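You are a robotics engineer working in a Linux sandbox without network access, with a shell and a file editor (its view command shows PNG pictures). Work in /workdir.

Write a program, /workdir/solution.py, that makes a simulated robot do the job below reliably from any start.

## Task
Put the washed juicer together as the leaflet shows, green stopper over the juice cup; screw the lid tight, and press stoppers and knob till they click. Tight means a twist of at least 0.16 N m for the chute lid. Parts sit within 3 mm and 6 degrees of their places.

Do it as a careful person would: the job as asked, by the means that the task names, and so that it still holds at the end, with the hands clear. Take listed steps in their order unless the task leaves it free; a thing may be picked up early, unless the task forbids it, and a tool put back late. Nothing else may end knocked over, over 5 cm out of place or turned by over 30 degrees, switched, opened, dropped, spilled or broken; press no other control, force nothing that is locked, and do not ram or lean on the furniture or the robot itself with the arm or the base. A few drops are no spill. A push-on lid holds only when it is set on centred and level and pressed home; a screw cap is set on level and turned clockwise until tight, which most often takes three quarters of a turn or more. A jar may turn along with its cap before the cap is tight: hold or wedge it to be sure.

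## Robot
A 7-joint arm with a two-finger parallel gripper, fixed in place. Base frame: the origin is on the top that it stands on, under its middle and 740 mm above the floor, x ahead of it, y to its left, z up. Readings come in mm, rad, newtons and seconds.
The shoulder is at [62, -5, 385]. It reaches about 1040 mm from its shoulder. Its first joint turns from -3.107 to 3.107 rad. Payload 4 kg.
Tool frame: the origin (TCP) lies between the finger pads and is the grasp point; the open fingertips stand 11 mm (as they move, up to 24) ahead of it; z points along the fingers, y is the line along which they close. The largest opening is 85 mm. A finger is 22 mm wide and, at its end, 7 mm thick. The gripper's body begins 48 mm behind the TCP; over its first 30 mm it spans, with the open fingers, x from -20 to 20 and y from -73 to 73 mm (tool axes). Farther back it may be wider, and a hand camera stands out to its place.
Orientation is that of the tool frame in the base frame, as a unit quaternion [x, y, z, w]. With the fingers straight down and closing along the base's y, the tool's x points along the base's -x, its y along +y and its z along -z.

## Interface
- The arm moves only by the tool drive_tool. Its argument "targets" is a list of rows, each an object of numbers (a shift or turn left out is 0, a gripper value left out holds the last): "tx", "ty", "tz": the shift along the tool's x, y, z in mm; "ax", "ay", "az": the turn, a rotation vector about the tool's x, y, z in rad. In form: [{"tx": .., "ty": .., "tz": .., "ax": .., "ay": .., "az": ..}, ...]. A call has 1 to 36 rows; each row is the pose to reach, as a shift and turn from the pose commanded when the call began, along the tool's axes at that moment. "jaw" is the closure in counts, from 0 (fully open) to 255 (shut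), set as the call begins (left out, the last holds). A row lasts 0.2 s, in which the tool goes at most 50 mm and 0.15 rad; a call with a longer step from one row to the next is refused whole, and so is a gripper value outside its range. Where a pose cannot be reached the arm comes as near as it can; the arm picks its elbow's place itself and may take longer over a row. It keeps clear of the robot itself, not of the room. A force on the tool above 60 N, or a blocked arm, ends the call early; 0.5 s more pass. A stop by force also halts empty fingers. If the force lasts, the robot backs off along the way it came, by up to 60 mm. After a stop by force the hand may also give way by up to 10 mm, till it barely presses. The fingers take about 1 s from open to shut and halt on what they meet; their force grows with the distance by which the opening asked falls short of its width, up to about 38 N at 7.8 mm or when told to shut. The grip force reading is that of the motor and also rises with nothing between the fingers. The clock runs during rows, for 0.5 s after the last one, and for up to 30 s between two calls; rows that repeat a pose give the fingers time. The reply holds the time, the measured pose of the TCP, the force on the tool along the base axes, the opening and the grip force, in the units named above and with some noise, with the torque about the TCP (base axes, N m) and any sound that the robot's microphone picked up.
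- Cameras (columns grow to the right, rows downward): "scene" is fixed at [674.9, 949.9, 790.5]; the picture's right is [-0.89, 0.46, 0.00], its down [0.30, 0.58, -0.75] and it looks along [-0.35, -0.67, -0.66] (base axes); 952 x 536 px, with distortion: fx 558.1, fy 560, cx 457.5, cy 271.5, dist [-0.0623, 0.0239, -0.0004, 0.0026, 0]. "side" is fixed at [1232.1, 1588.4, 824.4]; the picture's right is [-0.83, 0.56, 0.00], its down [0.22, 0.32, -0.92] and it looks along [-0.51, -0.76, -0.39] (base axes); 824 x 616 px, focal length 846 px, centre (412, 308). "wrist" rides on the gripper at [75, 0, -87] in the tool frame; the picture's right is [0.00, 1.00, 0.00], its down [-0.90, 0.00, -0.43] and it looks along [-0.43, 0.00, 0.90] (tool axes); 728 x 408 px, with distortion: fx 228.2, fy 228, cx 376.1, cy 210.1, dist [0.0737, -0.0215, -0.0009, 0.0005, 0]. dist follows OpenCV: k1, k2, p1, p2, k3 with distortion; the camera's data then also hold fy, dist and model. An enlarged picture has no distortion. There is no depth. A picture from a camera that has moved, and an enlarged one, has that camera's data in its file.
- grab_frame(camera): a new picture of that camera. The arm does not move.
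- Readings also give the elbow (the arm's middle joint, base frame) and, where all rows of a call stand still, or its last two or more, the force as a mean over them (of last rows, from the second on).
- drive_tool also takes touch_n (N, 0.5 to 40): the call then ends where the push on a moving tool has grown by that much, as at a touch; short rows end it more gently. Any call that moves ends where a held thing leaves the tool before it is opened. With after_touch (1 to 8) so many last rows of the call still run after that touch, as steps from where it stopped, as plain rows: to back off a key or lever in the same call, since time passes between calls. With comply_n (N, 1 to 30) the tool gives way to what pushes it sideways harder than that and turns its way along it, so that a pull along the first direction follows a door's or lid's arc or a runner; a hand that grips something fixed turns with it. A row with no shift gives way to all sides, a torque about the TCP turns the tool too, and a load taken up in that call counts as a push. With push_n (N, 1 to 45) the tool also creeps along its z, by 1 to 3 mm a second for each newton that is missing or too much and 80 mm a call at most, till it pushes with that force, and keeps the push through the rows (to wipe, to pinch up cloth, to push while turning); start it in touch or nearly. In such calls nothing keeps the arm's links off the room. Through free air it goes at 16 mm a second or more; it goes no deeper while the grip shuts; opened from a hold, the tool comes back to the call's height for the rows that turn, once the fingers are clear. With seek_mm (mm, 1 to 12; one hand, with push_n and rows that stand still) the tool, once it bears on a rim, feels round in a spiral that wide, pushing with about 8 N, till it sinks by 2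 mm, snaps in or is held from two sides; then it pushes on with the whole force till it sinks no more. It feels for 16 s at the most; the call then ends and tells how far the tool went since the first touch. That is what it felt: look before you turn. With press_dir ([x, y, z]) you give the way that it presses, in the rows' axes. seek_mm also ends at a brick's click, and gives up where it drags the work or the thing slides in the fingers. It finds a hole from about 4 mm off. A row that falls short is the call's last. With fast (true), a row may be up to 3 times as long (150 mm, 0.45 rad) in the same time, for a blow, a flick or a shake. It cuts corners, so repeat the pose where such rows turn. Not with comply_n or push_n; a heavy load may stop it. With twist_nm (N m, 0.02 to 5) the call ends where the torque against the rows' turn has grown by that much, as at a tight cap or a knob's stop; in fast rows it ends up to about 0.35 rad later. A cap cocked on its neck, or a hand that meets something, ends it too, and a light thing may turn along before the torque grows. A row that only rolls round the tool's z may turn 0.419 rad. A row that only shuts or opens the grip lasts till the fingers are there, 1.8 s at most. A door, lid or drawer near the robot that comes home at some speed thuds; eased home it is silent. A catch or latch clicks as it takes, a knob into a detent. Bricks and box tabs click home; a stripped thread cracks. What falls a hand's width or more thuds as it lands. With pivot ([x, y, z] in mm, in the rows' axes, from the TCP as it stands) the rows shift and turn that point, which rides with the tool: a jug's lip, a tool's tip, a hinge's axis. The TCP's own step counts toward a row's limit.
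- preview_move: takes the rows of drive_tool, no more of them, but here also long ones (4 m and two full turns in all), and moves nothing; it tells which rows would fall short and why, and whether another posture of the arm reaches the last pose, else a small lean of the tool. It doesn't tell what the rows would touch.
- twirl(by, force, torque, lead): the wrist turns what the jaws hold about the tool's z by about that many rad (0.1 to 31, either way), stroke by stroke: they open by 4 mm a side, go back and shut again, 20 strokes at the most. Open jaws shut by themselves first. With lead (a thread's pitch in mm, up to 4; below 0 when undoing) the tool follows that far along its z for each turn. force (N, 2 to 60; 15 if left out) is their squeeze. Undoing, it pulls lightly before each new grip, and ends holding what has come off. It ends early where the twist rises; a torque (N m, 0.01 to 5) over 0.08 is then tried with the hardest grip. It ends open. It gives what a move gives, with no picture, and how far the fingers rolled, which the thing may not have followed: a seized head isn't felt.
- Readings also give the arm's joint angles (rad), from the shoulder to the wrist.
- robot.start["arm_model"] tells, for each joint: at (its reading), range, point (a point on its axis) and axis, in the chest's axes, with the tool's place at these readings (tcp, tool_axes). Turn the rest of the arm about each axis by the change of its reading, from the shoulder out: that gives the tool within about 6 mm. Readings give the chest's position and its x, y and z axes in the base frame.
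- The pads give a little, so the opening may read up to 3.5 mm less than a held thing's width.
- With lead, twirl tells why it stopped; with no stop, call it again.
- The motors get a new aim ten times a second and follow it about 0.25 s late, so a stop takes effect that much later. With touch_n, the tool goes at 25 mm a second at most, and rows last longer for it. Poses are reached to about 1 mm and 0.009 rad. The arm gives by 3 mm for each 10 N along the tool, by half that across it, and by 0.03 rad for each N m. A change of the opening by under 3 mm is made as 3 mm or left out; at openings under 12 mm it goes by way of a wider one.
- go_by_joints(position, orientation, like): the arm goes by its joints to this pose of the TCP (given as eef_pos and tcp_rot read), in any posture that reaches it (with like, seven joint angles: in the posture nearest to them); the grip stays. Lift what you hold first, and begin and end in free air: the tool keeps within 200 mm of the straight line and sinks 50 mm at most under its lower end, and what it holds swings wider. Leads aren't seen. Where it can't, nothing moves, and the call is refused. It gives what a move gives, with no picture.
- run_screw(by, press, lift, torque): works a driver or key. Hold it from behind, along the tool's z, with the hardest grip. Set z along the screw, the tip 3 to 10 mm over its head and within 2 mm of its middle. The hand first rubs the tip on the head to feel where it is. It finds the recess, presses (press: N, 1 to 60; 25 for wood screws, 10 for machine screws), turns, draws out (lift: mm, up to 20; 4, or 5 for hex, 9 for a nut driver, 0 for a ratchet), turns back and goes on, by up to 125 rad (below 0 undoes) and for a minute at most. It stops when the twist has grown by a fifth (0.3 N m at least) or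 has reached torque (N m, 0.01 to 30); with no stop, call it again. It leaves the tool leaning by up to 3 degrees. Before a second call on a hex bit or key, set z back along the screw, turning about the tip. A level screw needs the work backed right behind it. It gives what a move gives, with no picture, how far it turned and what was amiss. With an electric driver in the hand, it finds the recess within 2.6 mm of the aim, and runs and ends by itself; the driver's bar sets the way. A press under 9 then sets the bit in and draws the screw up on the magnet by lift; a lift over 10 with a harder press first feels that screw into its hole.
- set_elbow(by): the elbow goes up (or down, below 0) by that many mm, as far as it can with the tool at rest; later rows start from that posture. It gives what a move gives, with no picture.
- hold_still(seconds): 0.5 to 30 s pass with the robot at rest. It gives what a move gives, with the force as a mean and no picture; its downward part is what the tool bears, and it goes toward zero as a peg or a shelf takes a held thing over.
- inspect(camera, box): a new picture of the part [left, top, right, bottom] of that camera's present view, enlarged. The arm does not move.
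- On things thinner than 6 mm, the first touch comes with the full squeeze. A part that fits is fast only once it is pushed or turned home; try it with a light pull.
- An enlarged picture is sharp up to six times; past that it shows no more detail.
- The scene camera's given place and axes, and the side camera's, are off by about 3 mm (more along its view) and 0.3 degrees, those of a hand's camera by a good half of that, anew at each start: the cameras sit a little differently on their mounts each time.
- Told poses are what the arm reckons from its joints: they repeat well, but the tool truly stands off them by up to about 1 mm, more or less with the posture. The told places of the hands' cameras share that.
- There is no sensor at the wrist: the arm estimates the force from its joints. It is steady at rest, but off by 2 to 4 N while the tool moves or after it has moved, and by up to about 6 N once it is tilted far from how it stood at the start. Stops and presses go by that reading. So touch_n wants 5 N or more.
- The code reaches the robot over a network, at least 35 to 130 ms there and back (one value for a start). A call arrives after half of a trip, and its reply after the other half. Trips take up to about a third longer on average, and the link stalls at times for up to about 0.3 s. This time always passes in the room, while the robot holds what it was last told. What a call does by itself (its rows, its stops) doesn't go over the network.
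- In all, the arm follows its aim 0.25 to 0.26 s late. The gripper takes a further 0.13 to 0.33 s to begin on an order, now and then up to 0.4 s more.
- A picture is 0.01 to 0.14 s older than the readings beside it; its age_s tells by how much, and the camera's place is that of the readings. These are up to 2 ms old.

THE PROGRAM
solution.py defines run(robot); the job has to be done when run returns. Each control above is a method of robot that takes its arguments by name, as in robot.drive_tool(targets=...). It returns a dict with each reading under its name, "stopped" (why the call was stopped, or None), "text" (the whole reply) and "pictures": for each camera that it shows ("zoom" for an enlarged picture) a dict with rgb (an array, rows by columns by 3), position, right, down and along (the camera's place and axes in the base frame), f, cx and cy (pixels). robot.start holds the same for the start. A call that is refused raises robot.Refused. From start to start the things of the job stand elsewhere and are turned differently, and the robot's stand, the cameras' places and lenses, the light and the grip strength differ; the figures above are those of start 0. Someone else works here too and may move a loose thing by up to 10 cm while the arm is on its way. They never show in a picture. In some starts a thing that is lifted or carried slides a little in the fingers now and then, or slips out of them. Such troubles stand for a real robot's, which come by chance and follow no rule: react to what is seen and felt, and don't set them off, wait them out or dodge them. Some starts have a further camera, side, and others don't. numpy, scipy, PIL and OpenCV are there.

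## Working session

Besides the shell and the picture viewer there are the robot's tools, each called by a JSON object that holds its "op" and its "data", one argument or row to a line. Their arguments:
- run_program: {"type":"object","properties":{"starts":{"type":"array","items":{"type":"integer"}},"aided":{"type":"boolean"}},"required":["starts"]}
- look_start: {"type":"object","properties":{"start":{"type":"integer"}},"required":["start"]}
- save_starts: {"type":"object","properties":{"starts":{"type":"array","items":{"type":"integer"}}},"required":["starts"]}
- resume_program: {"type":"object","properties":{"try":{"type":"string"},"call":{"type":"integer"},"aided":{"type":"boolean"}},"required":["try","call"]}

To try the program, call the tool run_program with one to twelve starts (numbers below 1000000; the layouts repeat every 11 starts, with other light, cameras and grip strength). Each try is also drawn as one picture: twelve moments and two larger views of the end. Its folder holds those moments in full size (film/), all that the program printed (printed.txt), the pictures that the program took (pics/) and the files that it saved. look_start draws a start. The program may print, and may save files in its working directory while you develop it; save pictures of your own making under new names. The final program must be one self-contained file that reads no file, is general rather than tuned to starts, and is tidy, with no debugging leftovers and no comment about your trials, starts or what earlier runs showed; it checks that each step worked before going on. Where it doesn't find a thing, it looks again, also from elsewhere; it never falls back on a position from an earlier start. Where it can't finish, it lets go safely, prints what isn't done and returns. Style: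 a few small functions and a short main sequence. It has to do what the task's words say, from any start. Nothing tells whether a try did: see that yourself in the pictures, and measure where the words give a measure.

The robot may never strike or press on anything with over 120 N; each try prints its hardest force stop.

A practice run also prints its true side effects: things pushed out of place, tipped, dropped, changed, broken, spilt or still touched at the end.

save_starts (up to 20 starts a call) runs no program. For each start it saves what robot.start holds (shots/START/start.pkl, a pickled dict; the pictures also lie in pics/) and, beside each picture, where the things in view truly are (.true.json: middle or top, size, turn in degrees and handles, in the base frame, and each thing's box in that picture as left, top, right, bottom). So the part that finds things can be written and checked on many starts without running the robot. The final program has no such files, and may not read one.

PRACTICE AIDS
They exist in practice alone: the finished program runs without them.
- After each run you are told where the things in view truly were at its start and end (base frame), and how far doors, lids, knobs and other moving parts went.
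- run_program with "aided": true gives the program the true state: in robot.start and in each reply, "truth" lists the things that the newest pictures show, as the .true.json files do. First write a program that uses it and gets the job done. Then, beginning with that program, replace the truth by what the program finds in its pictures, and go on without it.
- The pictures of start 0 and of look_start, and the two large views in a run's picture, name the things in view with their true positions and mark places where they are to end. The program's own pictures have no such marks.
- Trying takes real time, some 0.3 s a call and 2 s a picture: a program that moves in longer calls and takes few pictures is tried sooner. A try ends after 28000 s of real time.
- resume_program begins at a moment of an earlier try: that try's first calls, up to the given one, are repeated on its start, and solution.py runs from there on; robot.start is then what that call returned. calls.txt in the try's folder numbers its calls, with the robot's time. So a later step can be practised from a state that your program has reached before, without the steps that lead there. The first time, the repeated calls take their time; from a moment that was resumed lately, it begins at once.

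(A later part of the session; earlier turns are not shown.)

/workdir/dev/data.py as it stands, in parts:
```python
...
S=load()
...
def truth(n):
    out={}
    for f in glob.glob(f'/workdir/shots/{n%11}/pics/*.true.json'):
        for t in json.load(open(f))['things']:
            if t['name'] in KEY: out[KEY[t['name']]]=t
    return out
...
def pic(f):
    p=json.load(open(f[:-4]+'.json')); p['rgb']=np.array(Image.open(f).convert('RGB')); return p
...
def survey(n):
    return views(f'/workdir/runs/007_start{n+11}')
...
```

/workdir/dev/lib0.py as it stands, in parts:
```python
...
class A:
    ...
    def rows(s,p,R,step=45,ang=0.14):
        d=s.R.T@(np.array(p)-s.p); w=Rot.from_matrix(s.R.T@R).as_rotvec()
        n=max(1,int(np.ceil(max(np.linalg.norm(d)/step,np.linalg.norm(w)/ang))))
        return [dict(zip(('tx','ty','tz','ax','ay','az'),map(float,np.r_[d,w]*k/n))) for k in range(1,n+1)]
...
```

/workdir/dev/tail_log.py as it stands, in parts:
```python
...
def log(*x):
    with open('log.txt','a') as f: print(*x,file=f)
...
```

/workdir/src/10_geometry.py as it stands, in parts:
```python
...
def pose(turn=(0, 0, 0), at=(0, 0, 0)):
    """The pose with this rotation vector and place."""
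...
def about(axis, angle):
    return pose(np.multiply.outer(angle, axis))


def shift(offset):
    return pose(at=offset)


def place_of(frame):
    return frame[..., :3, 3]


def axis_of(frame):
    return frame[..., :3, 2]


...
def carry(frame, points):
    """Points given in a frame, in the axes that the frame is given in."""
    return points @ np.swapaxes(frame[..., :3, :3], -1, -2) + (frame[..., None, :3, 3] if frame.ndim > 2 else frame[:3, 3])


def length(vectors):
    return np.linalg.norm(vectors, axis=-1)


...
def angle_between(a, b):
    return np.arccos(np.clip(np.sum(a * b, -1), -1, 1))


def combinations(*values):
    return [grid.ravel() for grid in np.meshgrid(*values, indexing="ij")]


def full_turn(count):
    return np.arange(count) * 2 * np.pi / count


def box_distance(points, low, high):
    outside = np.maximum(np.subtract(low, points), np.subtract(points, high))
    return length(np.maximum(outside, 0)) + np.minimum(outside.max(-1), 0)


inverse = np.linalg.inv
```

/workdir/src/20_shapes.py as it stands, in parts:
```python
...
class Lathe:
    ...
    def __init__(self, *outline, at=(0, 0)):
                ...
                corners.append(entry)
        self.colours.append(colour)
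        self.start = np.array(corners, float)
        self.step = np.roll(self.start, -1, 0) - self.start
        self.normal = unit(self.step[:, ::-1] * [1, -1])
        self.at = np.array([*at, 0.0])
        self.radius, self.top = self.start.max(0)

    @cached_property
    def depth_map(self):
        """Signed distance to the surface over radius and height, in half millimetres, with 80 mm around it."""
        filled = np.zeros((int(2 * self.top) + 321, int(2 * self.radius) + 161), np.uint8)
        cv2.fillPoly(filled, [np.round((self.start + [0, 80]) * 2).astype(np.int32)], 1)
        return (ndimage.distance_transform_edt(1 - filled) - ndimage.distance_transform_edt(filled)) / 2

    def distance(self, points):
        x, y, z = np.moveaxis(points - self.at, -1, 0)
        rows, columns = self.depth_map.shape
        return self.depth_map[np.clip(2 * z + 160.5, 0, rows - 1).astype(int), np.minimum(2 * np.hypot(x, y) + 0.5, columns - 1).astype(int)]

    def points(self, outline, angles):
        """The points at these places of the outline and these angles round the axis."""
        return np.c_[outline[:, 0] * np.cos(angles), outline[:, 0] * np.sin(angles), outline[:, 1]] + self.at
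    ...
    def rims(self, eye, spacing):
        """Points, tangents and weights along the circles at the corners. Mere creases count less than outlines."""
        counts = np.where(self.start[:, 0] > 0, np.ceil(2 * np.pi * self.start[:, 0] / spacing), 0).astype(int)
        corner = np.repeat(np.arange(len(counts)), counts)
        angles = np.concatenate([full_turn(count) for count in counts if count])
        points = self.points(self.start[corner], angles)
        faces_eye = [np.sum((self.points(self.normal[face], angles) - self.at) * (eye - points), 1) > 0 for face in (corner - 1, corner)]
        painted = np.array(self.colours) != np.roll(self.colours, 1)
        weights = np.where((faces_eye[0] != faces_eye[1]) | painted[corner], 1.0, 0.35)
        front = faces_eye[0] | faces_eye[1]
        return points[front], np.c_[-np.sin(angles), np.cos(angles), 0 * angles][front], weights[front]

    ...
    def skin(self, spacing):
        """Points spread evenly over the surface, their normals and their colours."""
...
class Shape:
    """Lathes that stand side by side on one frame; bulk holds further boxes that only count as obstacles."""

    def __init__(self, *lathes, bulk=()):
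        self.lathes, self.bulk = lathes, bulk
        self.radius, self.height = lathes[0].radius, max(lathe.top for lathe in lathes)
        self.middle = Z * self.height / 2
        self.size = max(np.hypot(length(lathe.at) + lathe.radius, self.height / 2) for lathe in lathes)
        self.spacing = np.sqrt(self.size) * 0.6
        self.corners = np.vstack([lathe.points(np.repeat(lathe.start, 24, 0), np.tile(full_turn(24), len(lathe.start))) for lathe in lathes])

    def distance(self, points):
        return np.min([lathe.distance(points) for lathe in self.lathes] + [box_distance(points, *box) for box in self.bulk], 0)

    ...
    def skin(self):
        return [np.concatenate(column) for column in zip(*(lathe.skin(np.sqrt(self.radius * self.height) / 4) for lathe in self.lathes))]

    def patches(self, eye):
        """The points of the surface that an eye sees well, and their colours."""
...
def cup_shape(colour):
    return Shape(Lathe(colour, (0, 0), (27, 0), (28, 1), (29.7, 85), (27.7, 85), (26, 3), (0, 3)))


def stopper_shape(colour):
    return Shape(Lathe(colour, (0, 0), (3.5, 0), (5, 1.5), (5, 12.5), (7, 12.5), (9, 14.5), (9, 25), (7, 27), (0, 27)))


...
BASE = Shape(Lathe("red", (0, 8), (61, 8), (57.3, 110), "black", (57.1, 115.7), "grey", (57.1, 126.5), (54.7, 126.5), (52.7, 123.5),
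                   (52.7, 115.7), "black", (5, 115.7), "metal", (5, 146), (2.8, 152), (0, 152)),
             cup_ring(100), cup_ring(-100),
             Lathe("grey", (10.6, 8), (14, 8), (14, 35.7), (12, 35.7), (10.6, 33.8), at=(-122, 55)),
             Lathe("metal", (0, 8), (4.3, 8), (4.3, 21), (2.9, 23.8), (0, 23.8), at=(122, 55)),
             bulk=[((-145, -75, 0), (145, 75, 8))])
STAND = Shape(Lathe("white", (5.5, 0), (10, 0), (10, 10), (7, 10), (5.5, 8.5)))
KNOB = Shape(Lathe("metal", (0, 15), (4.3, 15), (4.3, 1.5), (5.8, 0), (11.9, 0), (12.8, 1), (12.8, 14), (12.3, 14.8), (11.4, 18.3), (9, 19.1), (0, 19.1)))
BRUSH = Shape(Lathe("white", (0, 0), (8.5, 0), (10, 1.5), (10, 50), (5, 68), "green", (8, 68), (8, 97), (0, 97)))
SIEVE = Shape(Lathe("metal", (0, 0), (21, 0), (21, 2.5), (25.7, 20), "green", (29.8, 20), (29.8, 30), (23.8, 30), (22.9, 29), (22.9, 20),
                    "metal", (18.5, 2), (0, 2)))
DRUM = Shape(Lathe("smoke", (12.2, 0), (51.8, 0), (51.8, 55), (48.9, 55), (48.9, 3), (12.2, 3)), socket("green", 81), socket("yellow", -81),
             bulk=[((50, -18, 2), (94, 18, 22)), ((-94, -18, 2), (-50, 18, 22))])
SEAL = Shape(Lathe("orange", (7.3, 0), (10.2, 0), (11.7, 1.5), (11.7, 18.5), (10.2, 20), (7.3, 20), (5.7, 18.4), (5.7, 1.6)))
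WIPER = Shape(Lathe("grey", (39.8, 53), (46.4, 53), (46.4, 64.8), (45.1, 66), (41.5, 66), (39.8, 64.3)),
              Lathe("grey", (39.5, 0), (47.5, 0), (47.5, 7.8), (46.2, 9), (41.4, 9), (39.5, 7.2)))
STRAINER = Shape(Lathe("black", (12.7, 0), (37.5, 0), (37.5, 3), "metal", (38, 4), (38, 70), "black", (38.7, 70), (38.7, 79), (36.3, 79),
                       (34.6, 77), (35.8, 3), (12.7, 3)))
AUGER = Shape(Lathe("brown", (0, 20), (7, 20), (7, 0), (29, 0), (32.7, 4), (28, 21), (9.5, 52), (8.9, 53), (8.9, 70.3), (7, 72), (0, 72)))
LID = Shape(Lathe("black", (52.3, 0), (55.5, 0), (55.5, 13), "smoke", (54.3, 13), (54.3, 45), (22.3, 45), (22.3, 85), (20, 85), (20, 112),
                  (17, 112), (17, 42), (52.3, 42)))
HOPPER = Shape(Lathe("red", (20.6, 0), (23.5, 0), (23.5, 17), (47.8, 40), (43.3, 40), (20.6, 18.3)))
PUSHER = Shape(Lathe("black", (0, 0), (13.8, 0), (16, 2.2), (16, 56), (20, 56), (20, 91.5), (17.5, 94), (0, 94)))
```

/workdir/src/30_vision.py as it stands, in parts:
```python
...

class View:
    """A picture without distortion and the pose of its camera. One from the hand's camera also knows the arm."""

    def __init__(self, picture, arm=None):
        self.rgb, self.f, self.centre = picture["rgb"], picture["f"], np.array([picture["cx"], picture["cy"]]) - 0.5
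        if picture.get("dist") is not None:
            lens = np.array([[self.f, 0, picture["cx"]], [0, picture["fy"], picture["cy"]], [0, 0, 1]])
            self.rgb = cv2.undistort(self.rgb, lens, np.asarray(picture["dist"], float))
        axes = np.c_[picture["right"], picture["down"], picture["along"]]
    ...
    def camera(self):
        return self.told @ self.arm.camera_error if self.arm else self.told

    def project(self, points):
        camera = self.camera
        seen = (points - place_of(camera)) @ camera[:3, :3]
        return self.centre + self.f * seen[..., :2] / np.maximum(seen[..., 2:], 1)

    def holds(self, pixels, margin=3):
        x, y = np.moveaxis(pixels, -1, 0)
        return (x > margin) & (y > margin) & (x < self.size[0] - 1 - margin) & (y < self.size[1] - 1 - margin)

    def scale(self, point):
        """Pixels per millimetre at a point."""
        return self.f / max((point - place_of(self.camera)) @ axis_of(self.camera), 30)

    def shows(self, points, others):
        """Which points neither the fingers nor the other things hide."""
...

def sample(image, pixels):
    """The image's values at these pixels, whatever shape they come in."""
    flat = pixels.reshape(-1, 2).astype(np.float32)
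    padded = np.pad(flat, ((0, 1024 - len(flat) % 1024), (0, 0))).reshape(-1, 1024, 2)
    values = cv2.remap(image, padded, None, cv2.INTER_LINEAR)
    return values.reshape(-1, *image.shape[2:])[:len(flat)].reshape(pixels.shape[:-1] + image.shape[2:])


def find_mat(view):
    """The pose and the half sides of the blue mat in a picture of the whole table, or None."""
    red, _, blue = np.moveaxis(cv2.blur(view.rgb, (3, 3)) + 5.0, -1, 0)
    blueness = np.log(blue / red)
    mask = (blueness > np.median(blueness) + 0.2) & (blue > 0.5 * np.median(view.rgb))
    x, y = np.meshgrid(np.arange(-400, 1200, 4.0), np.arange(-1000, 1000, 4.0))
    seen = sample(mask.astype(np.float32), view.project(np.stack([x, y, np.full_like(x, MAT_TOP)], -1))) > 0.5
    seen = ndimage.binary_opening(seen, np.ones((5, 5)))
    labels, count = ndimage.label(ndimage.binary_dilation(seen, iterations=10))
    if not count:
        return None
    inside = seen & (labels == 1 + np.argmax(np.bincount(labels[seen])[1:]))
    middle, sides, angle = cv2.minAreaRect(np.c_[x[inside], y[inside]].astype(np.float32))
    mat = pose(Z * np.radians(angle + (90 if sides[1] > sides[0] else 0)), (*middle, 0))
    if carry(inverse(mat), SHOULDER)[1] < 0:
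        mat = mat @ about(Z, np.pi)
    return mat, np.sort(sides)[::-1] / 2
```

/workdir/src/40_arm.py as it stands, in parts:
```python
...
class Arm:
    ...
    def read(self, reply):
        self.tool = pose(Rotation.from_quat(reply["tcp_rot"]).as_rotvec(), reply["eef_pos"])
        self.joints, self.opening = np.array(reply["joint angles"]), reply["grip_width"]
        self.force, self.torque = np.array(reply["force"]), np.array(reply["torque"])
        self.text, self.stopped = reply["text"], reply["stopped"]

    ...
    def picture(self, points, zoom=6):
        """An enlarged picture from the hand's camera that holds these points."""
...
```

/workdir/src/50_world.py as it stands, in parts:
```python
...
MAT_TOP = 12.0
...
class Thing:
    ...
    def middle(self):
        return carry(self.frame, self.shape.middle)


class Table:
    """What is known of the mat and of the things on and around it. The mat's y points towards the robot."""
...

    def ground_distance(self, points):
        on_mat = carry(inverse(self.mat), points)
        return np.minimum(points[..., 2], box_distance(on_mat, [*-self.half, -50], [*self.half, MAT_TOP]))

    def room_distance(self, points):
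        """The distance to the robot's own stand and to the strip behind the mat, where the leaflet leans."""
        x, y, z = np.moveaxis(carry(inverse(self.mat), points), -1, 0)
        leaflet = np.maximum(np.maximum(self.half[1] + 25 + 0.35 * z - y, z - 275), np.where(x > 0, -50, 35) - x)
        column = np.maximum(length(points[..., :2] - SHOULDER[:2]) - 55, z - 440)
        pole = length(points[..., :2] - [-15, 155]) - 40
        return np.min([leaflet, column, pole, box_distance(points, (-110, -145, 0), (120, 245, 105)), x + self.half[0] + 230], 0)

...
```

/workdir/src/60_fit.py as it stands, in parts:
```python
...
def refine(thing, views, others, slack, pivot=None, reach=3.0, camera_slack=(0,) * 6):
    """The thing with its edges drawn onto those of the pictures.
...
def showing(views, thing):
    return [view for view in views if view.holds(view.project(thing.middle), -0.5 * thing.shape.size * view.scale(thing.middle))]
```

```bash
cd /workdir && python3 - <<'EOF'
s=open('src/30_vision.py').read()
s=s.replace('''class View:''','''MAT_COLOUR = np.array([135, 153, 165])
COLOURS = {  # the usual log(red / green), log(blue / green) and log(brightness / the mat's), and how much they vary
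    "black": ((-0.03, 0.03, -1.2), (0.15, 0.15, 0.45)), "smoke": ((0, -0.03, -0.62), (0.08, 0.08, 0.25)),
    "grey": ((-0.01, 0, -0.2), (0.06, 0.06, 0.5)), "white": ((-0.02, -0.01, 0), (0.06, 0.06, 0.45)),
    "metal": ((-0.04, 0.01, -0.1), (0.09, 0.09, 0.6)), "clear": ((-0.07, 0.03, -0.1), (0.12, 0.12, 0.35)),
    "green": ((-0.4, -0.65, -0.3), (0.2, 0.33, 0.7)), "yellow": ((0.18, -0.9, -0.1), (0.14, 0.35, 0.6)),
    "orange": ((0.52, -0.5, -0.1), (0.18, 0.24, 0.6)), "red": ((1.1, -0.08, -0.4), (0.38, 0.2, 0.6)),
    "brown": ((0.28, -0.25, -0.8), (0.14, 0.17, 0.45))}


def likeness(tones, colours):
    """How much each tone looks like the colour named, from 0 to 1."""
    usual, spread = np.moveaxis(np.array([COLOURS[colour] for colour in colours], np.float32).reshape(-1, 2, 3), 1, 0)
    return np.exp(-0.5 * np.sum(((tones - usual) / spread) ** 2, -1))


class View:''')
s=s.replace('''    @cached_property
    def edge_distances''','''    @cached_property
    def tones(self):
        red, green, blue = np.moveaxis(np.log(self.smooth + 8), -1, 0)
        return np.dstack([red - green, blue - green, np.maximum(np.max([red, green, blue], 0) - np.log(np.float32(MAT_COLOUR[2])), -1.4)])

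    @cached_property
    def edge_distances''')
open('src/30_vision.py','w').write(s)

s=open('src/20_shapes.py').read()
s=s.replace('''    def __init__(self, *lathes, bulk=()):
        self.lathes, self.bulk = lathes, bulk
''','''    def __init__(self, *lathes, bulk=(), colour=None):
        self.lathes, self.bulk, self.colour = lathes, bulk, colour or lathes[0].colours[0]
        self.round = not any(lathe.at.any() for lathe in lathes)
''')
s=s.replace('''"metal", (18.5, 2), (0, 2)))''','''"metal", (18.5, 2), (0, 2)), colour="green")''')
s=s.replace('''(17, 42), (52.3, 42)))''','''(17, 42), (52.3, 42)), colour="smoke")''')
s=s.replace('''(8, 97), (0, 97)))''','''(8, 96), (0, 96)), colour="green")''').replace('(8, 68), (8, 96)','(8, 68), (8, 96)')
s=s.replace('''bulk=[((-145, -75, 0), (145, 75, 8))])''','''bulk=[((-145, -75, 0), (145, 75, 8))], colour="black")''')
s+='''SHAPES = {  # large and plain ones first: what has been found can no longer be mistaken for something else
    "base": BASE, "hopper": HOPPER, "lid": LID, "drum": DRUM, "strainer": STRAINER, "pulp cup": cup_shape("black"), "pusher": PUSHER,
    "auger": AUGER, "wiper": WIPER, "sieve": SIEVE, "brush": BRUSH, "seal": SEAL, "green stopper": stopper_shape("green"),
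    "yellow stopper": stopper_shape("yellow"), "juice cup": cup_shape("clear"), "stand": STAND, "other stand": STAND, "knob": KNOB}
'''
open('src/20_shapes.py','w').write(s)
EOF
cat >> src/60_fit.py <<'EOF'


def agreement(thing, views, others, tolerance=1.5, offsets=np.zeros((1, 3))):
    """How well the pictures bear out a thing by its edges and colours, from 0 to 1, when it is shifted by each offset."""
    edge_sum, edge_count, colour_sum, colour_count = np.zeros((4, len(offsets)))
    for view in showing(views, thing):
        points, normals, weights = view.outline(thing, others)
        pixels = view.project(carry(thing.frame, points) + offsets[:, None])
        direction = np.round(np.arctan2(normals[:, 1], normals[:, 0]) / np.pi * 8) % 8
        distances = sample(view.edge_distances, pixels + np.outer(direction, [0, view.size[1]]))
        weights = weights * view.holds(pixels)
        edge_sum += np.sum(weights * np.maximum(0, 1 - (distances / (1 + tolerance * view.scale(thing.middle))) ** 2), 1)
        edge_count += weights.sum(1)
        points, colours = thing.shape.patches(carry(inverse(thing.frame), place_of(view.camera)))
        points = carry(thing.frame, points)
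        pixels = view.project(points + offsets[:, None])
        weights = view.shows(points, others) * view.holds(pixels)
        colour_sum += np.sum(weights * likeness(sample(view.tones, pixels), colours), 1)
        colour_count += weights.sum(1)
    return edge_sum / (edge_count + 12) * np.sqrt(colour_sum / (colour_count + 3))


def likely_spots(shape, views, table, others, count):
    """The places on the table where the pictures show the shape's colour and edges of several directions that nothing explains."""
    x, y = np.meshgrid(*(np.arange(-half - 170, half + 170, 4.0) for half in table.half))
    places = carry(table.mat, np.dstack([x, y, np.full_like(x, MAT_TOP + min(shape.height * 0.7, 45))]))
    heat, cover = np.zeros((2, *x.shape))
    for view in views:
        free, pixels = np.ones(view.size[::-1], np.float32), view.project(places)
        for thing in others:
            for outline in thing.shape.blocks:
                cv2.fillConvexPoly(free, cv2.convexHull(view.project(carry(thing.frame, outline)).astype(np.int32)), 0)
        free = cv2.erode(free, np.ones((7, 7)))
        window = (int(2.2 * max(shape.radius, shape.height / 3) * view.f / (view.camera[2, 3] - MAT_TOP)) + 1,) * 2
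        edges = [cv2.blur(free * (part == 0), window) for part in np.split(view.edge_distances, 8)]
        corners = np.max(np.minimum(edges[:4], edges[4:]), 0)
        colour = cv2.blur(free * likeness(view.tones, [shape.colour]), window)
        heat += view.holds(pixels) * sample(np.sqrt(np.maximum(corners, 0)) * colour, pixels)
        cover += view.holds(pixels)
    heat = ndimage.gaussian_filter(heat / (cover + 0.5), shape.radius / 16) * (table.room_distance(places) > 0)
    peaks = (heat == ndimage.maximum_filter(heat, int(shape.radius / 2.5) + 3)) & (heat > 0)
    return places[peaks][np.argsort(-heat[peaks])[:count]]


def rest_turns(shape, upright):
    if upright:
        return about(Z, full_turn(1 if shape.round else 60))
    azimuth, tilt = combinations(full_turn(24), [0.3, 0.6, 0.9, 1.2, np.pi / 2, 1.85, 2.1])
    return np.concatenate([about(Z, azimuth) @ about(Y, tilt), about(Y, [np.pi])])


def guesses(shape, views, table, spot, upright):
    """The poses at rest near a spot that match the pictures best, roughly."""
    step = 2 + shape.radius / 20
    span = np.arange(-np.ceil(5 + shape.radius / 15), np.ceil(5 + shape.radius / 15) + 1) * step
    levels = table.levels(spot, shape.size + 15)
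    offsets = np.transpose(combinations(span, span, levels - levels[0]))
    found = []
    for turn in rest_turns(shape, upright):
        frame = shift(np.r_[(spot - carry(turn, shape.middle))[:2], levels[0] - carry(turn, shape.corners)[:, 2].min()]) @ turn
        scores = agreement(Thing(shape, frame), views, [], step, offsets)
        found.append((scores.max(), Thing(shape, shift(offsets[np.argmax(scores)]) @ frame)))
    return [thing for _, thing in sorted(found, key=lambda entry: -entry[0])[:1 if upright and shape.round else 4]]


def settle(thing, views, others, table, reach=3.0):
    """A loose thing refined; one that stands stays level on its ground."""
    if axis_of(thing.frame)[2] > 0.9999:
        return refine(thing, views, others, (0, 0, 0.1, 5, 5, 0), reach=reach)
    return refine(thing, views, others, (0.2, 0.2, 0.2, 5, 5, 2), reach=reach)


def search(name, views, table):
    """The pose in which a thing best matches the pictures, and how well."""
    shape, others = SHAPES[name], table.others(name)
    spots, best = likely_spots(shape, views, table, others, 8), (0, None)
    for upright, spot in [(True, spot) for spot in spots] + [(False, spot) for spot in spots[:3]]:
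        if not upright and best[0] > SURE:
            break
        for thing in guesses(shape, views, table, spot, upright):
            thing = settle(thing, views, others, table)
            score = agreement(thing, views, others)[0] * (1 if upright else 0.95)
            if score > best[0] and not any(overlap(thing, other) for other in others):
                best = score, thing
    return best


def overlap(thing, other):
    return np.min(other.shape.distance(carry(inverse(other.frame) @ thing.frame, thing.shape.skin[0]))) < -1.4


SURE = 0.62
EOF
python3 - <<'EOF'
s=open('/workdir/src/50_world.py').read()
s=s.replace('''    def ground_distance''','''    def others(self, name):
        return [thing for other, thing in self.things.items() if other != name]

    def levels(self, spot, radius):
        """The heights that the ground has near a spot."""
        outside = box_distance(carry(inverse(self.mat), spot)[:2], -self.half, self.half)
        return np.array([MAT_TOP] * int(outside < radius) + [0.0] * int(outside > -radius))

    def ground_distance''')
open('/workdir/src/50_world.py','w').write(s)
s=open('/workdir/src/20_shapes.py').read()
s=s.replace('''        self.corners = np.vstack([lathe.points(np.repeat(lathe.start, 24, 0), np.tile(full_turn(24), len(lathe.start))) for lathe in lathes])
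''','''        self.blocks = [lathe.points(np.repeat(lathe.start, 24, 0), np.tile(full_turn(24), len(lathe.start))) for lathe in lathes]
        self.blocks += [np.transpose(combinations(*np.transpose(box))) for box in bulk]
        self.corners = np.vstack(self.blocks)
''')
open('/workdir/src/20_shapes.py','w').write(s)
EOF
cat > dev/p3.py <<'EOF'
from data import *
import time
from multiprocessing import Pool
def setup(n):
    vs=survey(n)[:10]; arm=vs[0].arm
    table=S.Table(*S.find_mat(S.View(pic(f'/workdir/runs/007_start{n+11}/pics/000_scene.png'))))
    x,y=S.combinations(np.linspace(-1,1,60),np.linspace(-1,1,24)); P=S.carry(table.mat,np.c_[x*table.half[0],y*table.half[1],0*x+12])
    c=np.vstack([S.sample(v.rgb,v.project(P)[v.holds(v.project(P))]) for v in vs])
    arm.gains=S.MAT_COLOUR/np.percentile(c,60,0)
    return vs,table
def err(t,th):
    if t is None or th is None: return ''
    c=S.carry(th.frame,th.shape.corners); tilt=np.degrees(S.angle_between(S.axis_of(th.frame),S.Z))
    mid=th.middle; e=mid-t['centre']
    bad=S.length(e)>4.5 or abs(tilt-t['tilt'])>8
    return f"e {e.round(1)} tilt {tilt:.0f}/{t['tilt']} low {c[:,2].min():.1f}"+(' BAD' if bad else '')
def one(n):
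    cv2.setNumThreads(1)
    vs,table=setup(n); T=truth(n); out=[]
    for k in S.SHAPES:
        t0=time.time(); sc,th=S.search(k,vs,table)
        if th: table.things[k]=th
        if k=='base':
            table.things[k]=th=S.refine(th,vs,[],(0,0,.1,5,5,0),camera_slack=(.003,)*3+(1.5,)*3)
        out.append(f"{n} {k:15} {sc:.2f} {time.time()-t0:.1f}s {err(T.get(k),th) or (th and S.carry(S.inverse(table.things['base'].frame),th.middle))}")
    pickle.dump({k:t.frame for k,t in table.things.items()},open(f'/workdir/tmp/found{n}.pkl','wb'))
    return out
if __name__=='__main__':
    with Pool(2) as p:
        for o in p.imap(one,[int(a) for a in sys.argv[1:]]): print('\n'.join(o),flush=True)
EOF
cd dev; export OMP_NUM_THREADS=1 OPENBLAS_NUM_THREADS=1; time python3 p3.py 0 4
```

```text
Still running in the background as job /tmp/bash_jobs.1000/4e66f8fb487b (pid 1958).
```

```bash
cat /tmp/bash_jobs.1000/4e66f8fb487b/stdout /tmp/bash_jobs.1000/4e66f8fb487b/stderr; top -bn1 | head -12; kill -- -$(cat /tmp/bash_jobs.1000/4e66f8fb487b/pid)
```

```text
top - 12:09:26 up  1:06,  0 users,  load average: 1.36, 1.57, 0.98
Tasks: 85 total, 2 running, 83 sleep, 0 d-sleep, 0 stopped, 0 zombie
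%Cpu(s): 51.2 us,  2.4 sy,  0.0 ni, 46.3 id,  0.0 wa,  0.0 hi,  0.0 si,  0.0 st 
MiB Mem :   3984.7 total,   3050.9 free,    818.7 used,    333.3 buff/cache     
MiB Swap:      0.0 total,      0.0 free,      0.0 used.   3166.0 avail Mem 

  PID USER      PR  NI    VIRT    RES    SHR S  %CPU  %MEM     TIME+ COMMAND
 1965 agent     20   0  571652 271416  26012 R  97.6   6.7   9:59.70 python3.13
    1 root      10 -10   67588  13536  10132 S   0.0   0.3   0:26.80 process_a+
    2 root      20   0       0      0      0 S   0.0   0.0   0:00.00 kthreadd
    3 root      20   0       0      0      0 S   0.0   0.0   0:00.00 pool_work+
    4 root       0 -20       0      0      0 I   0.0   0.0   0:00.00 kworker/R+
```

```bash
cd /workdir/dev; export OMP_NUM_THREADS=1 OPENBLAS_NUM_THREADS=1; sed -i 's/^        out.append(f"{n} {k:15}\(.*\))$/        print(f"{n} {k:15}\1,flush=True)/' p3.py; cat > prof1.py <<'EOF'
from p3 import *
import cProfile,pstats
cv2.setNumThreads(1)
vs,table=setup(0)
pr=cProfile.Profile(); pr.enable()
t0=time.time(); sp=S.likely_spots(S.BASE,vs,table,[],8); print(sp,time.time()-t0)
g=S.guesses(S.BASE,vs,table,sp[0],True); print(time.time()-t0)
th=S.settle(g[0],vs,[],table); print(S.agreement(th,vs,[]),th.frame,time.time()-t0)
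pr.disable(); pstats.Stats(pr).sort_stats('tottime').print_stats(12)
EOF
timeout 100 python3 prof1.py | cut -c1-150
```

```text
[[ 298.   26.   57.]
 [ 446.  -70.   57.]
 [ 518. -218.   57.]
 [ 206. -198.   57.]
 [ 386.  582.   57.]
 [ 122.   18.   57.]
 [ 518.  266.   57.]
 [ 446. -510.   57.]] 2.644425630569458
32.09293556213379
[0.1] [[  0.98   0.2    0.   313.  ]
 [ -0.2    0.98   0.    76.55]
 [  0.     0.     1.     0.  ]
 [  0.     0.     0.     1.  ]] 32.679588079452515
         794133 function calls (792670 primitive calls) in 32.680 seconds

   Ordered by: internal time
   List reduced from 298 to 12 due to restriction <12>

   ncalls  tottime  percall  cumtime  percall filename:lineno(function)
     1714   12.388    0.007   12.415    0.007 /workdir/tmp/S_1000.py:288(project)
      534    5.253    0.010    5.253    0.010 {remap}
       61    4.258    0.070   29.455    0.483 /workdir/tmp/S_1000.py:691(agreement)
     1164    1.691    0.001    1.754    0.002 /workdir/tmp/S_1000.py:293(holds)
    25786    1.190    0.000    1.190    0.000 {method 'reduce' of 'numpy.ufunc' objects}
       10    0.926    0.093    1.733    0.173 /workdir/tmp/S_1000.py:334(edge_distances)
     2620    0.900    0.000    1.427    0.001 /workdir/tmp/S_1000.py:120(hides)
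     5215    0.466    0.000    0.466    0.000 {method 'astype' of 'numpy.ndarray' objects}
      254    0.365    0.001    0.683    0.003 /workdir/tmp/S_1000.py:265(likeness)
     1400    0.358    0.000    1.216    0.001 /workdir/tmp/S_1000.py:134(rims)
     1400    0.350    0.000    0.950    0.001 /workdir/tmp/S_1000.py:146(limbs)
```

```bash
cd /workdir && python3 - <<'EOF'
s=open('src/60_fit.py').read()
s=s[:s.index('def agreement')]
s+='''def tally(view, thing, others, tolerance, offsets):
    """For each shift of a thing: how much of its edges a picture shows, how much it could show, and the same for its colours."""
    most = 2000 if len(offsets) == 1 else 60
    points, normals, weights = view.outline(thing, others)
    skip = len(points) // most + 1
    x, y, held = view.project_shifted(carry(thing.frame, points[::skip]), offsets)
    direction = np.float32(np.round(np.arctan2(normals[::skip, 1], normals[::skip, 0]) / np.pi * 8) % 8)
    misses = lookup(view.edge_distances, x, y + direction * len(view.rgb)) / np.float32(1 + tolerance * view.scale(thing.middle))
    edges = [(held * np.maximum(0, 1 - misses ** 2)) @ weights[::skip] * skip, held @ weights[::skip] * skip]
    points, colours = thing.shape.patches(carry(inverse(thing.frame), place_of(view.camera)))
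    skip = 3 * len(points) // most + 1
    points, colours = carry(thing.frame, points[::skip]), colours[::skip]
    x, y, held = view.project_shifted(points, offsets)
    held &= view.shows(points, others)
    return np.array(edges + [np.sum(held * likeness(lookup(view.tones, x, y), colours), 1) * skip, held.sum(1) * skip])


def shares(tallies):
    """The shares of edges and of colours that are borne out; little evidence counts against them."""
    return tallies[0] / (tallies[1] + 12), tallies[2] / (tallies[3] + 3)


def agreement(thing, views, others, tolerance=1.5, offsets=np.zeros((1, 3))):
    """How well the pictures bear out a thing, from 0 to 1, when it is shifted by each offset."""
    edges, colours = shares(sum((tally(view, thing, others, tolerance, offsets) for view in showing(views, thing)), np.zeros((4, len(offsets)))))
    return edges * np.sqrt(colours)


def likely_spots(shape, views, table, others):
    """The free places where the pictures look most like a shape that stands, and those that look most like it in any pose."""
    x, y = np.meshgrid(*(np.arange(-half - 170, half + 170, 3.0) for half in table.half))
    places = carry(table.mat, np.dstack([x, y, MAT_TOP * ((abs(x) < table.half[0]) & (abs(y) < table.half[1]))]))
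    middles = places + Z * min(shape.height / 2, shape.radius)
    free = table.room_distance(middles) > 0
    for thing in others:
        free &= thing.shape.distance(carry(inverse(thing.frame), middles)) > 4
    tallies = np.zeros((4, *x.shape))
    for view in views:
        inside, below = free & view.holds(view.project(places + shape.middle), 0), np.r_[place_of(view.camera)[:2], MAT_TOP]
        tallies[:, inside] += tally(view, Thing(shape.core, shift(below)), [], 3, places[inside] - below)
    edges, colours = shares(tallies)
    heats = edges * np.sqrt(colours), ndimage.gaussian_filter((edges + 0.1) * colours, shape.radius / 8)
    peaks = [heat * (heat == ndimage.maximum_filter(heat, int(shape.radius / 2) + 3)) for heat in heats]
    return [places.reshape(-1, 3)[np.argsort(-peak.ravel())[:count]] for peak, count in zip(peaks, (5, 3))]


def standing(shape, views, spot):
    """The shape upright at a spot, turned the way that matches the pictures best."""
    core = settle(Thing(shape.core, shift(spot)), views, [])
    things = [Thing(shape, core.frame @ turn) for turn in about(Z, full_turn(1 if shape.round else 72))]
    return [max(things, key=lambda thing: agreement(thing, views, [], 3)[0])]


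def lying(shape, views, table, spot):
    """The leaning and lying poses near a spot that match the pictures best, roughly."""
    step, levels = 2 + shape.radius / 20, table.levels(spot, shape.size + 15)
    span = step * np.arange(-np.ceil(4 + shape.size / 12), np.ceil(4 + shape.size / 12) + 1)
    offsets = np.transpose(combinations(span, span, levels - levels[0]))
    azimuth, tilt = combinations(full_turn(24), [0.3, 0.6, 0.9, 1.2, np.pi / 2, 1.85, 2.1])
    found = []
    for turn in [*(about(Z, azimuth) @ about(Y, tilt)), about(Y, np.pi)]:
        frame = shift(np.r_[(spot - carry(turn, shape.middle))[:2], levels[0] - carry(turn, shape.corners)[:, 2].min()]) @ turn
        scores = agreement(Thing(shape, frame), views, [], step, offsets)
        found.append((scores.max(), Thing(shape, shift(offsets[np.argmax(scores)]) @ frame)))
    return [thing for _, thing in sorted(found, key=lambda entry: -entry[0])[:6]]


def settle(thing, views, others, reach=3.0):
    """A loose thing refined; one that stands stays level on its ground."""
    if axis_of(thing.frame)[2] > 0.9999:
        return refine(thing, views, others, (0, 0, 0.1, 5, 5, 0), reach=reach)
    return refine(thing, views, others, (0.2, 0.2, 0.2, 5, 5, 2), reach=reach)


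def overlap(thing, other):
    return np.min(other.shape.distance(carry(inverse(other.frame) @ thing.frame, thing.shape.skin[0]))) < -1.4


def best_of(guesses, views, others):
    things = [settle(thing, views, others) for thing in guesses]
    scored = [(agreement(thing, views, others)[0], thing) for thing in things if not any(overlap(thing, other) for other in others)]
    return max(scored + [(0, None)], key=lambda entry: entry[0])


def search(name, views, table):
    """How well a thing matches the pictures at best, and in which pose."""
    shape, others = SHAPES[name], table.others(name)
    upright_spots, spots = likely_spots(shape, views, table, others)
    best = best_of([thing for spot in upright_spots for thing in standing(shape, views, spot)], views, others)
    for spot in spots:
        if best[0] < SURE and shape.round:
            score, thing = best_of(lying(shape, views, table, spot), views, others)
            best = (score, thing) if score > 1.05 * best[0] else best
    return best


SURE = 0.62
'''
open('src/60_fit.py','w').write(s)
s=open('src/30_vision.py').read()
s=s.replace('''    def holds(self''','''    def project_shifted(self, points, offsets):
        """The columns and rows of the points for each offset, and whether they lie in the picture."""
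        camera = self.camera
        seen, moves = np.float32((points - place_of(camera)) @ camera[:3, :3]), np.float32(offsets @ camera[:3, :3])
        x, y, z = (moves[:, None, axis] + seen[:, axis] for axis in range(3))
        zoom = np.float32(self.f) / np.maximum(z, 1)
        x, y = x * zoom + np.float32(self.centre[0]), y * zoom + np.float32(self.centre[1])
        return x, y, (x > 3) & (y > 3) & (x < int(self.size[0]) - 4) & (y < int(self.size[1]) - 4)

    def holds(self''')
old=s[s.index('def sample'):s.index('def find_mat')]
new='''def lookup(image, x, y):
    """The image's values at these columns and rows."""
    x_rows, y_rows = (np.resize(np.float32(values), (x.size // 1024 + 1, 1024)) for values in (x, y))
    values = cv2.remap(image, x_rows, y_rows, cv2.INTER_LINEAR)
    return values.reshape(-1, *image.shape[2:])[:x.size].reshape(x.shape + image.shape[2:])


def sample(image, pixels):
    return lookup(image, pixels[..., 0], pixels[..., 1])


'''
s=s.replace(old,new)
open('src/30_vision.py','w').write(s)
s=open('src/20_shapes.py').read()
s=s.replace('''    def distance(self, points):
        return np.min([lathe''','''    @cached_property
    def core(self):
        """The part of the shape that is the same all round."""
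        return self if self.round else Shape(self.lathes[0])

    def distance(self, points):
        return np.min([lathe''')
s=s.replace('''bulk=(), colour=None):
        self.lathes, self.bulk, self.colour = lathes, bulk, colour or lathes[0].colours[0]''','''bulk=()):
        self.lathes, self.bulk = lathes, bulk''')
import re
s=re.sub(r', colour="\w+"\)',')',s)
open('src/20_shapes.py','w').write(s)
EOF
cd dev; export OMP_NUM_THREADS=1 OPENBLAS_NUM_THREADS=1; time timeout 400 python3 p3.py 0 4 | sort -s -n -k1,1
```

```text
0 base            0.63 30.9s e [0.  1.2 0. ] tilt 0/0 low 12.0
0 hopper          0.77 4.1s e [-0.2  0.8  0. ] tilt 0/0 low 12.0
0 lid             0.74 4.2s e [-0.1  0.8  0. ] tilt 0/0 low 12.0
0 drum            0.68 21.2s e [ 1.4  1.4 -0.5] tilt 0/0 low 12.0
0 strainer        0.72 3.8s e [ 0.3  1.3 -0.5] tilt 0/0 low 12.0
0 pulp cup        0.67 3.3s e [ 1.2  1.6 -0.5] tilt 0/0 low 12.0
0 pusher          0.30 23.5s e [ 124.3 -813.    41.9] tilt 18/86 low 12.0 BAD
0 auger           0.60 24.7s e [-0.6  1.2  0. ] tilt 0/0 low 12.0
0 wiper           0.65 6.2s e [0.8 1.5 0. ] tilt 0/0 low 12.0
0 sieve           0.68 4.1s e [-0.3  1.   0. ] tilt 0/0 low 12.0
0 brush           0.53 19.1s e [-0.5  1.  -1. ] tilt 0/0 low 12.0
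0 seal            0.54 17.7s e [0.1 1.5 0. ] tilt 0/0 low 12.0
0 green stopper   0.57 16.0s e [1.1 1.3 0.1] tilt 92/90 low 11.6
0 yellow stopper  0.56 12.2s e [ 0.1  1.5 -0.4] tilt 89/90 low 11.6
0 juice cup       0.74 3.6s e [ 0.4  1.3 -0.5] tilt 0/0 low 12.0
0 stand           0.67 3.3s [ 100.06 -160.16    5.  ]
0 other stand     0.67 3.3s [ 100.06 -160.16    5.  ]
0 knob            0.56 16.2s e [-89.6 242.9   8.6] tilt 0/90 low 12.0 BAD


4 base            0.64 29.6s [ 0. -0. 76.]
4 hopper          0.75 3.9s e [-0.9  0.8  0. ] tilt 0/0 low 12.0
4 lid             0.69 4.6s e [-1.   0.9  0. ] tilt 0/0 low 12.0
4 drum            0.72 20.1s e [-0.1  0.3 -0.5] tilt 0/0 low 12.0
4 strainer        0.74 3.8s e [-1.   0.9 -0.5] tilt 0/0 low 12.0
4 pulp cup        0.71 3.2s e [-0.5  0.8 -0.5] tilt 0/0 low 12.0
4 pusher          0.64 2.9s e [-0.7  0.9  0. ] tilt 0/0 low 12.0
4 auger           0.57 17.9s e [-1.   1.4  0. ] tilt 0/0 low 12.0
4 wiper           0.68 5.2s e [-0.2  0.6  0. ] tilt 0/0 low 12.0
4 sieve           0.44 24.3s e [-153.4 -147.7    1.8] tilt 178/66 low 10.6 BAD
4 brush           0.47 17.8s e [-0.6  1.3 -1. ] tilt 0/0 low 12.0
4 seal            0.50 11.9s e [-1.1  1.3  0.4] tilt 91/90 low -0.5
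4 green stopper   0.49 13.1s e [-1.6  1.1  0.2] tilt 89/90 low 12.2
4 yellow stopper  0.51 10.8s e [-1.   1.5 -0. ] tilt 82/90 low 12.2
4 juice cup       0.46 23.7s e [-475.  -484.    -6.7] tilt 16/0 low 0.1 BAD
4 stand           0.67 3.4s [  99.76 -159.87    5.  ]
4 other stand     0.67 3.1s [-100.03 -159.88    5.  ]
4 knob            0.44 16.4s e [-2.3  2.2 -0.5] tilt 0/0 low 12.0
real	3m39.752s
user	7m3.144s
sys	0m2.653s
```

```bash
cd /workdir && python3 - <<'EOF'
s=open('src/60_fit.py').read()
a=s.index('def tally'); b=s.index('def lying')
s=s[:a]+'''def tally(view, thing, others, tolerance, offsets, free=None):
    """For each shift of a thing: how much of its edges a picture shows, how much it could show, and the same for its colours."""
    most = 2000 if len(offsets) == 1 else 60
    points, normals, weights = view.outline(thing, others)
    skip = len(points) // most + 1
    x, y, held = view.project_shifted(carry(thing.frame, points[::skip]), offsets, free)
    direction = np.float32(np.round(np.arctan2(normals[::skip, 1], normals[::skip, 0]) / np.pi * 8) % 8)
    misses = lookup(view.edge_distances, x, y + direction * len(view.rgb)) / np.float32(1 + tolerance * view.scale(thing.middle))
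    edges = [(held * np.maximum(0, 1 - misses ** 2)) @ weights[::skip] * skip, held @ weights[::skip] * skip]
    points, colours = thing.shape.patches(carry(inverse(thing.frame), place_of(view.camera)))
    skip = 3 * len(points) // most + 1
    points, colours = carry(thing.frame, points[::skip]), colours[::skip]
    x, y, held = view.project_shifted(points, offsets, free)
    weights = skip * view.shows(points, others) * [1 + 5 * np.hypot(*COLOURS[colour][0][:2]) for colour in colours]
    return np.array(edges + [(held * likeness(lookup(view.tones, x, y), colours)) @ weights, held @ weights])


def rating(tallies):
    """A mark from 0 to 1 for the edges and colours that are borne out; little evidence counts against them."""
    return tallies[0] / (tallies[1] + 10) * np.sqrt(tallies[2] / (tallies[3] + 3))


def agreement(thing, views, others, tolerance=1.5, offsets=np.zeros((1, 3))):
    """How well the pictures bear out a thing when it is shifted by each offset."""
    return rating(sum((tally(view, thing, others, tolerance, offsets) for view in showing(views, thing)), np.zeros((4, len(offsets)))))


def peaks(heat, places, radius, count):
    heat = (heat * (heat == ndimage.maximum_filter(heat, int(radius / 2) + 3))).ravel()
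    best = np.argsort(-heat)[:count]
    return places.reshape(-1, 3)[best[heat[best] > 0.5 * heat.max()]]


def upright_spots(shape, views, others, places, vacant):
    """The places where the pictures look most like the shape standing."""
    tallies = np.zeros((4, *vacant.shape))
    for view in views:
        inside, below = vacant & view.holds(view.project(places + shape.middle), 0), np.r_[place_of(view.camera)[:2], MAT_TOP]
        tallies[:, inside] += tally(view, Thing(shape.core, shift(below)), [], 3, places[inside] - below, view.unexplained(others))
    return peaks(rating(tallies), places, shape.radius, 5)


def coloured_spots(shape, views, others, places, vacant):
    """The places where the pictures show the shape's colour, and edges that cross, which nothing else explains."""
    heat, cover = np.zeros((2, *vacant.shape))
    for view in views:
        free, pixels = view.unexplained(others), view.project(places + Z * min(shape.height / 2, shape.radius))
        window = (int(2 * shape.size * view.f / view.camera[2, 3]) + 1,) * 2
        edges = [cv2.blur(free * (part == 0), window) for part in np.split(view.edge_distances, 8)]
        crossing = np.sqrt(np.maximum(np.max(np.minimum(edges[:4], edges[4:]), 0), 0))
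        heat += view.holds(pixels) * sample(crossing * cv2.blur(free * likeness(view.tones, [shape.colour]), window), pixels)
        cover += view.holds(pixels)
    return peaks(ndimage.gaussian_filter(heat / (cover + 0.5), shape.size / 12) * vacant, places, shape.size, 4)


def turned(core, shape, views):
    """A shape that is not the same all round, on its core and turned the way that matches the pictures best."""
    return max((Thing(shape, core.frame @ turn) for turn in about(Z, full_turn(60))), key=lambda thing: agreement(thing, views, [], 4)[0])


'''+s[b:]
a=s.index('def overlap')
s=s[:a]+'''def overlap(thing, other):
    depth = -np.min(other.shape.distance(carry(inverse(other.frame) @ thing.frame, thing.shape.skin[0])))
    return depth > 2 or length(thing.middle - other.middle) < 0.8 * other.shape.radius


def best_of(guesses, views, others):
    things = [settle(thing, views, others) for thing in guesses]
    scored = [(agreement(thing, views, others)[0], thing) for thing in things if not any(overlap(thing, other) for other in others)]
    return max(scored + [(0, None)], key=lambda entry: entry[0])


def search(name, views, table):
    """How well a thing matches the pictures at best, and in which pose."""
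    shape, others = SHAPES[name], table.others(name)
    ground = table.vacant_ground(others)
    best = best_of([Thing(shape.core, shift(spot)) for spot in upright_spots(shape, views, others, *ground)], views, others)
    if not shape.round:
        return best_of([turned(best[1], shape, views)] if best[1] else [], views, others)
    for spot in coloured_spots(shape, views, others, *ground) if best[0] < SURE else ():
        score, thing = best_of(lying(shape, views, table, spot), views, others)
        best = (score, thing) if score > 1.1 * best[0] else best
        if best[0] > SURE:
            break
    return best


SURE = 0.55
'''
open('src/60_fit.py','w').write(s)
s=open('src/30_vision.py').read()
s=s.replace('''offsets):
        """The columns and rows of the points for each offset, and whether they lie in the picture."""''','''offsets, free):
        """The columns and rows of the points for each offset, and whether they lie in the free part of the picture."""''')
s=s.replace('''        return x, y, (x > 3) & (y > 3) & (x < int(self.size[0]) - 4) & (y < int(self.size[1]) - 4)
''','''        return x, y, lookup(self.unexplained(()) if free is None else free, x, y) > 0.5

    def unexplained(self, things):
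        """The picture as ones, with zeros at its border and over these things."""
        free = np.zeros(self.rgb.shape[:2], np.float32)
        free[3:-3, 3:-3] = 1
        for thing in things:
            for block in thing.shape.blocks:
                outline = cv2.convexHull(self.project(carry(thing.frame, block)).round().astype(np.int32))
                cv2.polylines(cv2.fillConvexPoly(free, outline, 0), [outline], True, 0, 5)
        return free
''')
open('src/30_vision.py','w').write(s)
s=open('src/20_shapes.py').read()
s=s.replace('''painted[corner], 1.0, 0.35)''','''painted[corner], 1.0, 0.4 * np.minimum(bend[corner], 1))''')
s=s.replace('''        weights = np.where((faces_eye''','''        bend = 1 - np.sum(self.normal * np.roll(self.normal, 1, 0), 1)
        weights = np.where((faces_eye''')
s=s.replace('''    @cached_property
    def core(self):''','''    @cached_property
    def colour(self):
        """The most vivid of its colours."""
        return max(self.lathes[0].colours, key=lambda colour: np.hypot(*COLOURS[colour][0][:2]))

    @cached_property
    def core(self):''')
open('src/20_shapes.py','w').write(s)
s=open('src/50_world.py').read()
s=s.replace('''    def ground_distance''','''    def vacant_ground(self, things):
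        """A fine grid of places on and around the mat, and which of them these things leave free."""
        x, y = np.meshgrid(*(np.arange(-half - 170, half + 170, 3.0) for half in self.half))
        places = carry(self.mat, np.dstack([x, y, MAT_TOP * ((abs(x) < self.half[0]) & (abs(y) < self.half[1]))]))
        vacant = self.room_distance(places) > 0
        for thing in things:
            vacant &= length(places[..., :2] - thing.middle[:2]) > thing.shape.radius
        return places, vacant

    def ground_distance''')
open('src/50_world.py','w').write(s)
EOF
cd dev; export OMP_NUM_THREADS=1 OPENBLAS_NUM_THREADS=1; time timeout 500 python3 p3.py 0 4 7 3 | sort -s -n -k1,1
```

```text
0 base            0.66 10.8s e [0.  1.2 0. ] tilt 0/0 low 12.0
0 hopper          0.79 2.5s e [-0.2  0.8  0. ] tilt 0/0 low 12.0
0 lid             0.74 2.4s e [-0.1  0.8  0. ] tilt 0/0 low 12.0
0 drum            0.69 6.1s e [ 1.4  1.4 -0.5] tilt 0/0 low 12.0
0 strainer        0.73 1.7s e [ 0.3  1.4 -0.5] tilt 0/0 low 12.0
0 pulp cup        0.68 1.8s e [ 1.   1.6 -0.5] tilt 0/0 low 12.0
0 pusher          0.64 7.5s e [-0.7  0.   0.2] tilt 88/86 low -0.4
0 auger           0.62 1.7s e [-0.6  1.2  0. ] tilt 0/0 low 12.0
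0 wiper           0.66 2.6s e [0.9 1.5 0. ] tilt 0/0 low 12.0
0 sieve           0.72 1.9s e [-0.3  1.   0. ] tilt 0/0 low 12.0
0 brush           0.54 13.7s e [-0.5  1.  -1. ] tilt 0/0 low 12.0
0 seal            0.55 2.5s e [0.1 1.5 0. ] tilt 0/0 low 12.0
0 green stopper   0.62 6.4s e [1.1 1.3 0. ] tilt 92/90 low 11.5
0 yellow stopper  0.60 7.4s e [ 0.1  1.5 -0.4] tilt 90/90 low 11.5
0 juice cup       0.75 1.8s e [ 0.5  1.3 -0.5] tilt 0/0 low 12.0
0 stand           0.68 3.0s [ 100.06 -160.13    5.  ]
0 other stand     0.63 2.4s [ -99.64 -160.17    5.  ]
0 knob            0.54 21.6s e [-0.1  1.6 -0.1] tilt 89/90 low -0.0




3 base            0.63 7.0s e [-1.7  0.2  0. ] tilt 0/0 low 12.0
3 hopper          0.80 2.1s e [-2.   0.4  0. ] tilt 0/0 low 12.0
3 lid             0.72 1.8s e [-1.9  0.2  0. ] tilt 0/0 low 12.0
3 drum            0.77 4.6s e [-1.6 -0.1 -0.5] tilt 0/0 low 12.0
3 strainer        0.73 2.2s e [-1.1 -0.3 -0.5] tilt 0/0 low 12.0
3 pulp cup        0.74 1.8s e [-0.8 -0.2 -0.5] tilt 0/0 low 12.0
3 pusher          0.67 1.9s e [-1.9  0.3  0. ] tilt 0/0 low 12.0
3 auger           0.61 1.7s e [-1.4 -0.5  0. ] tilt 0/0 low 12.0
3 wiper           0.68 2.0s e [-1.4 -0.   0. ] tilt 0/0 low 12.0
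3 sieve           0.72 7.7s e [-1.4  1.  -0.7] tilt 20/21 low -1.0
3 brush           0.54 22.5s e [-1.4  0.3 -1. ] tilt 0/0 low 12.0
3 seal            0.61 1.9s e [-1.4 -0.   0. ] tilt 0/0 low 12.0
3 green stopper   0.61 7.0s e [-1.6 -0.2 -1.5] tilt 108/118 low -0.5 BAD
3 yellow stopper  0.61 5.7s e [-1.2  0.1  2.2] tilt 103/90 low 11.8 BAD
3 juice cup       0.75 1.7s e [-1.1 -0.1 -0.5] tilt 0/0 low 12.0
3 stand           0.61 1.6s [ 100.03 -160.52    5.  ]
3 other stand     0.60 1.9s [-100.15 -160.52    5.  ]
3 knob            0.50 20.6s e [-4.3 -0.6 -0.4] tilt 0/0 low 12.0
4 base            0.63 10.4s [ 0.  0. 76.]
4 hopper          0.77 2.6s e [-0.9  0.8  0. ] tilt 0/0 low 12.0
4 lid             0.70 2.6s e [-1.  1.  0.] tilt 0/0 low 12.0
4 drum            0.73 6.0s e [-0.1  0.3 -0.5] tilt 0/0 low 12.0
4 strainer        0.75 2.3s e [-1.   0.9 -0.5] tilt 0/0 low 12.0
4 pulp cup        0.72 2.2s e [-0.6  0.8 -0.5] tilt 0/0 low 12.0
4 pusher          0.64 2.1s e [-0.8  0.9  0. ] tilt 0/0 low 12.0
4 auger           0.59 1.8s e [-1.1  1.5  0. ] tilt 0/0 low 12.0
4 wiper           0.68 2.7s e [-0.7  0.4  0. ] tilt 0/0 low 12.0
4 sieve           0.66 7.9s e [-0.7  1.7  0.3] tilt 67/66 low -0.0
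4 brush           0.48 21.9s e [-0.6  1.4 -1. ] tilt 0/0 low 12.0
4 seal            0.53 8.3s e [-1.2  1.5  1.2] tilt 90/90 low 0.4
4 green stopper   0.51 5.1s e [-1.6  1.1  0.3] tilt 87/90 low 12.4
4 yellow stopper  0.55 13.4s e [-0.9  1.5 -0.3] tilt 89/90 low 11.7
4 juice cup       0.75 2.3s e [-0.9  0.5 -0.5] tilt 0/0 low 12.0
4 stand           0.68 2.9s [  99.73 -159.83    5.  ]
4 other stand     0.67 2.3s [-100.11 -159.86    5.  ]
4 knob            0.50 24.7s e [-2.8  3.6 -0.5] tilt 0/0 low 12.0 BAD
7 base            0.55 8.6s e [0.5 0.1 0. ] tilt 0/0 low 12.0
7 hopper          0.75 2.8s e [ 0.2 -0.4  0. ] tilt 0/0 low 12.0
7 lid             0.70 2.3s e [0.8 0.4 0. ] tilt 0/0 low 12.0
7 drum            0.68 5.5s e [ 0.4 -0.5 -0.5] tilt 0/0 low 12.0
7 strainer        0.70 1.7s e [ 1.5  0.2 -0.5] tilt 0/0 low 12.0
7 pulp cup        0.67 1.5s e [ 1.4  0.  -0.5] tilt 0/0 low 12.0
7 pusher          0.60 1.4s e [0.3 0.4 0. ] tilt 0/0 low 12.0
7 auger           0.64 2.3s e [-0.4  1.6  0. ] tilt 0/0 low 12.0
7 wiper           0.64 2.5s e [0.6 0.1 0. ] tilt 0/0 low 12.0
7 sieve           0.66 1.8s e [1.  0.3 0. ] tilt 0/0 low 12.0
7 brush           0.55 22.1s e [-0.4  0.2 -1. ] tilt 0/0 low 12.0
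7 seal            0.54 9.8s e [0.9 1.2 0.9] tilt 89/90 low 0.0
7 green stopper   0.62 6.6s e [ 1.6  0.6 -0.1] tilt 90/90 low 11.9
7 yellow stopper  0.63 8.4s e [ 1.   0.9 -0.3] tilt 91/90 low 11.6
7 juice cup       0.79 2.1s e [ 0.3  0.  -0.5] tilt 0/0 low 12.0
7 stand           0.70 3.0s [-100.12  159.91    5.  ]
7 other stand     0.60 2.2s [ 99.85 160.02   5.  ]
7 knob            0.59 7.9s e [ 0.9  1.2 -1.1] tilt 31/35 low -0.3
real	3m39.411s
user	6m41.067s
sys	0m4.512s
```

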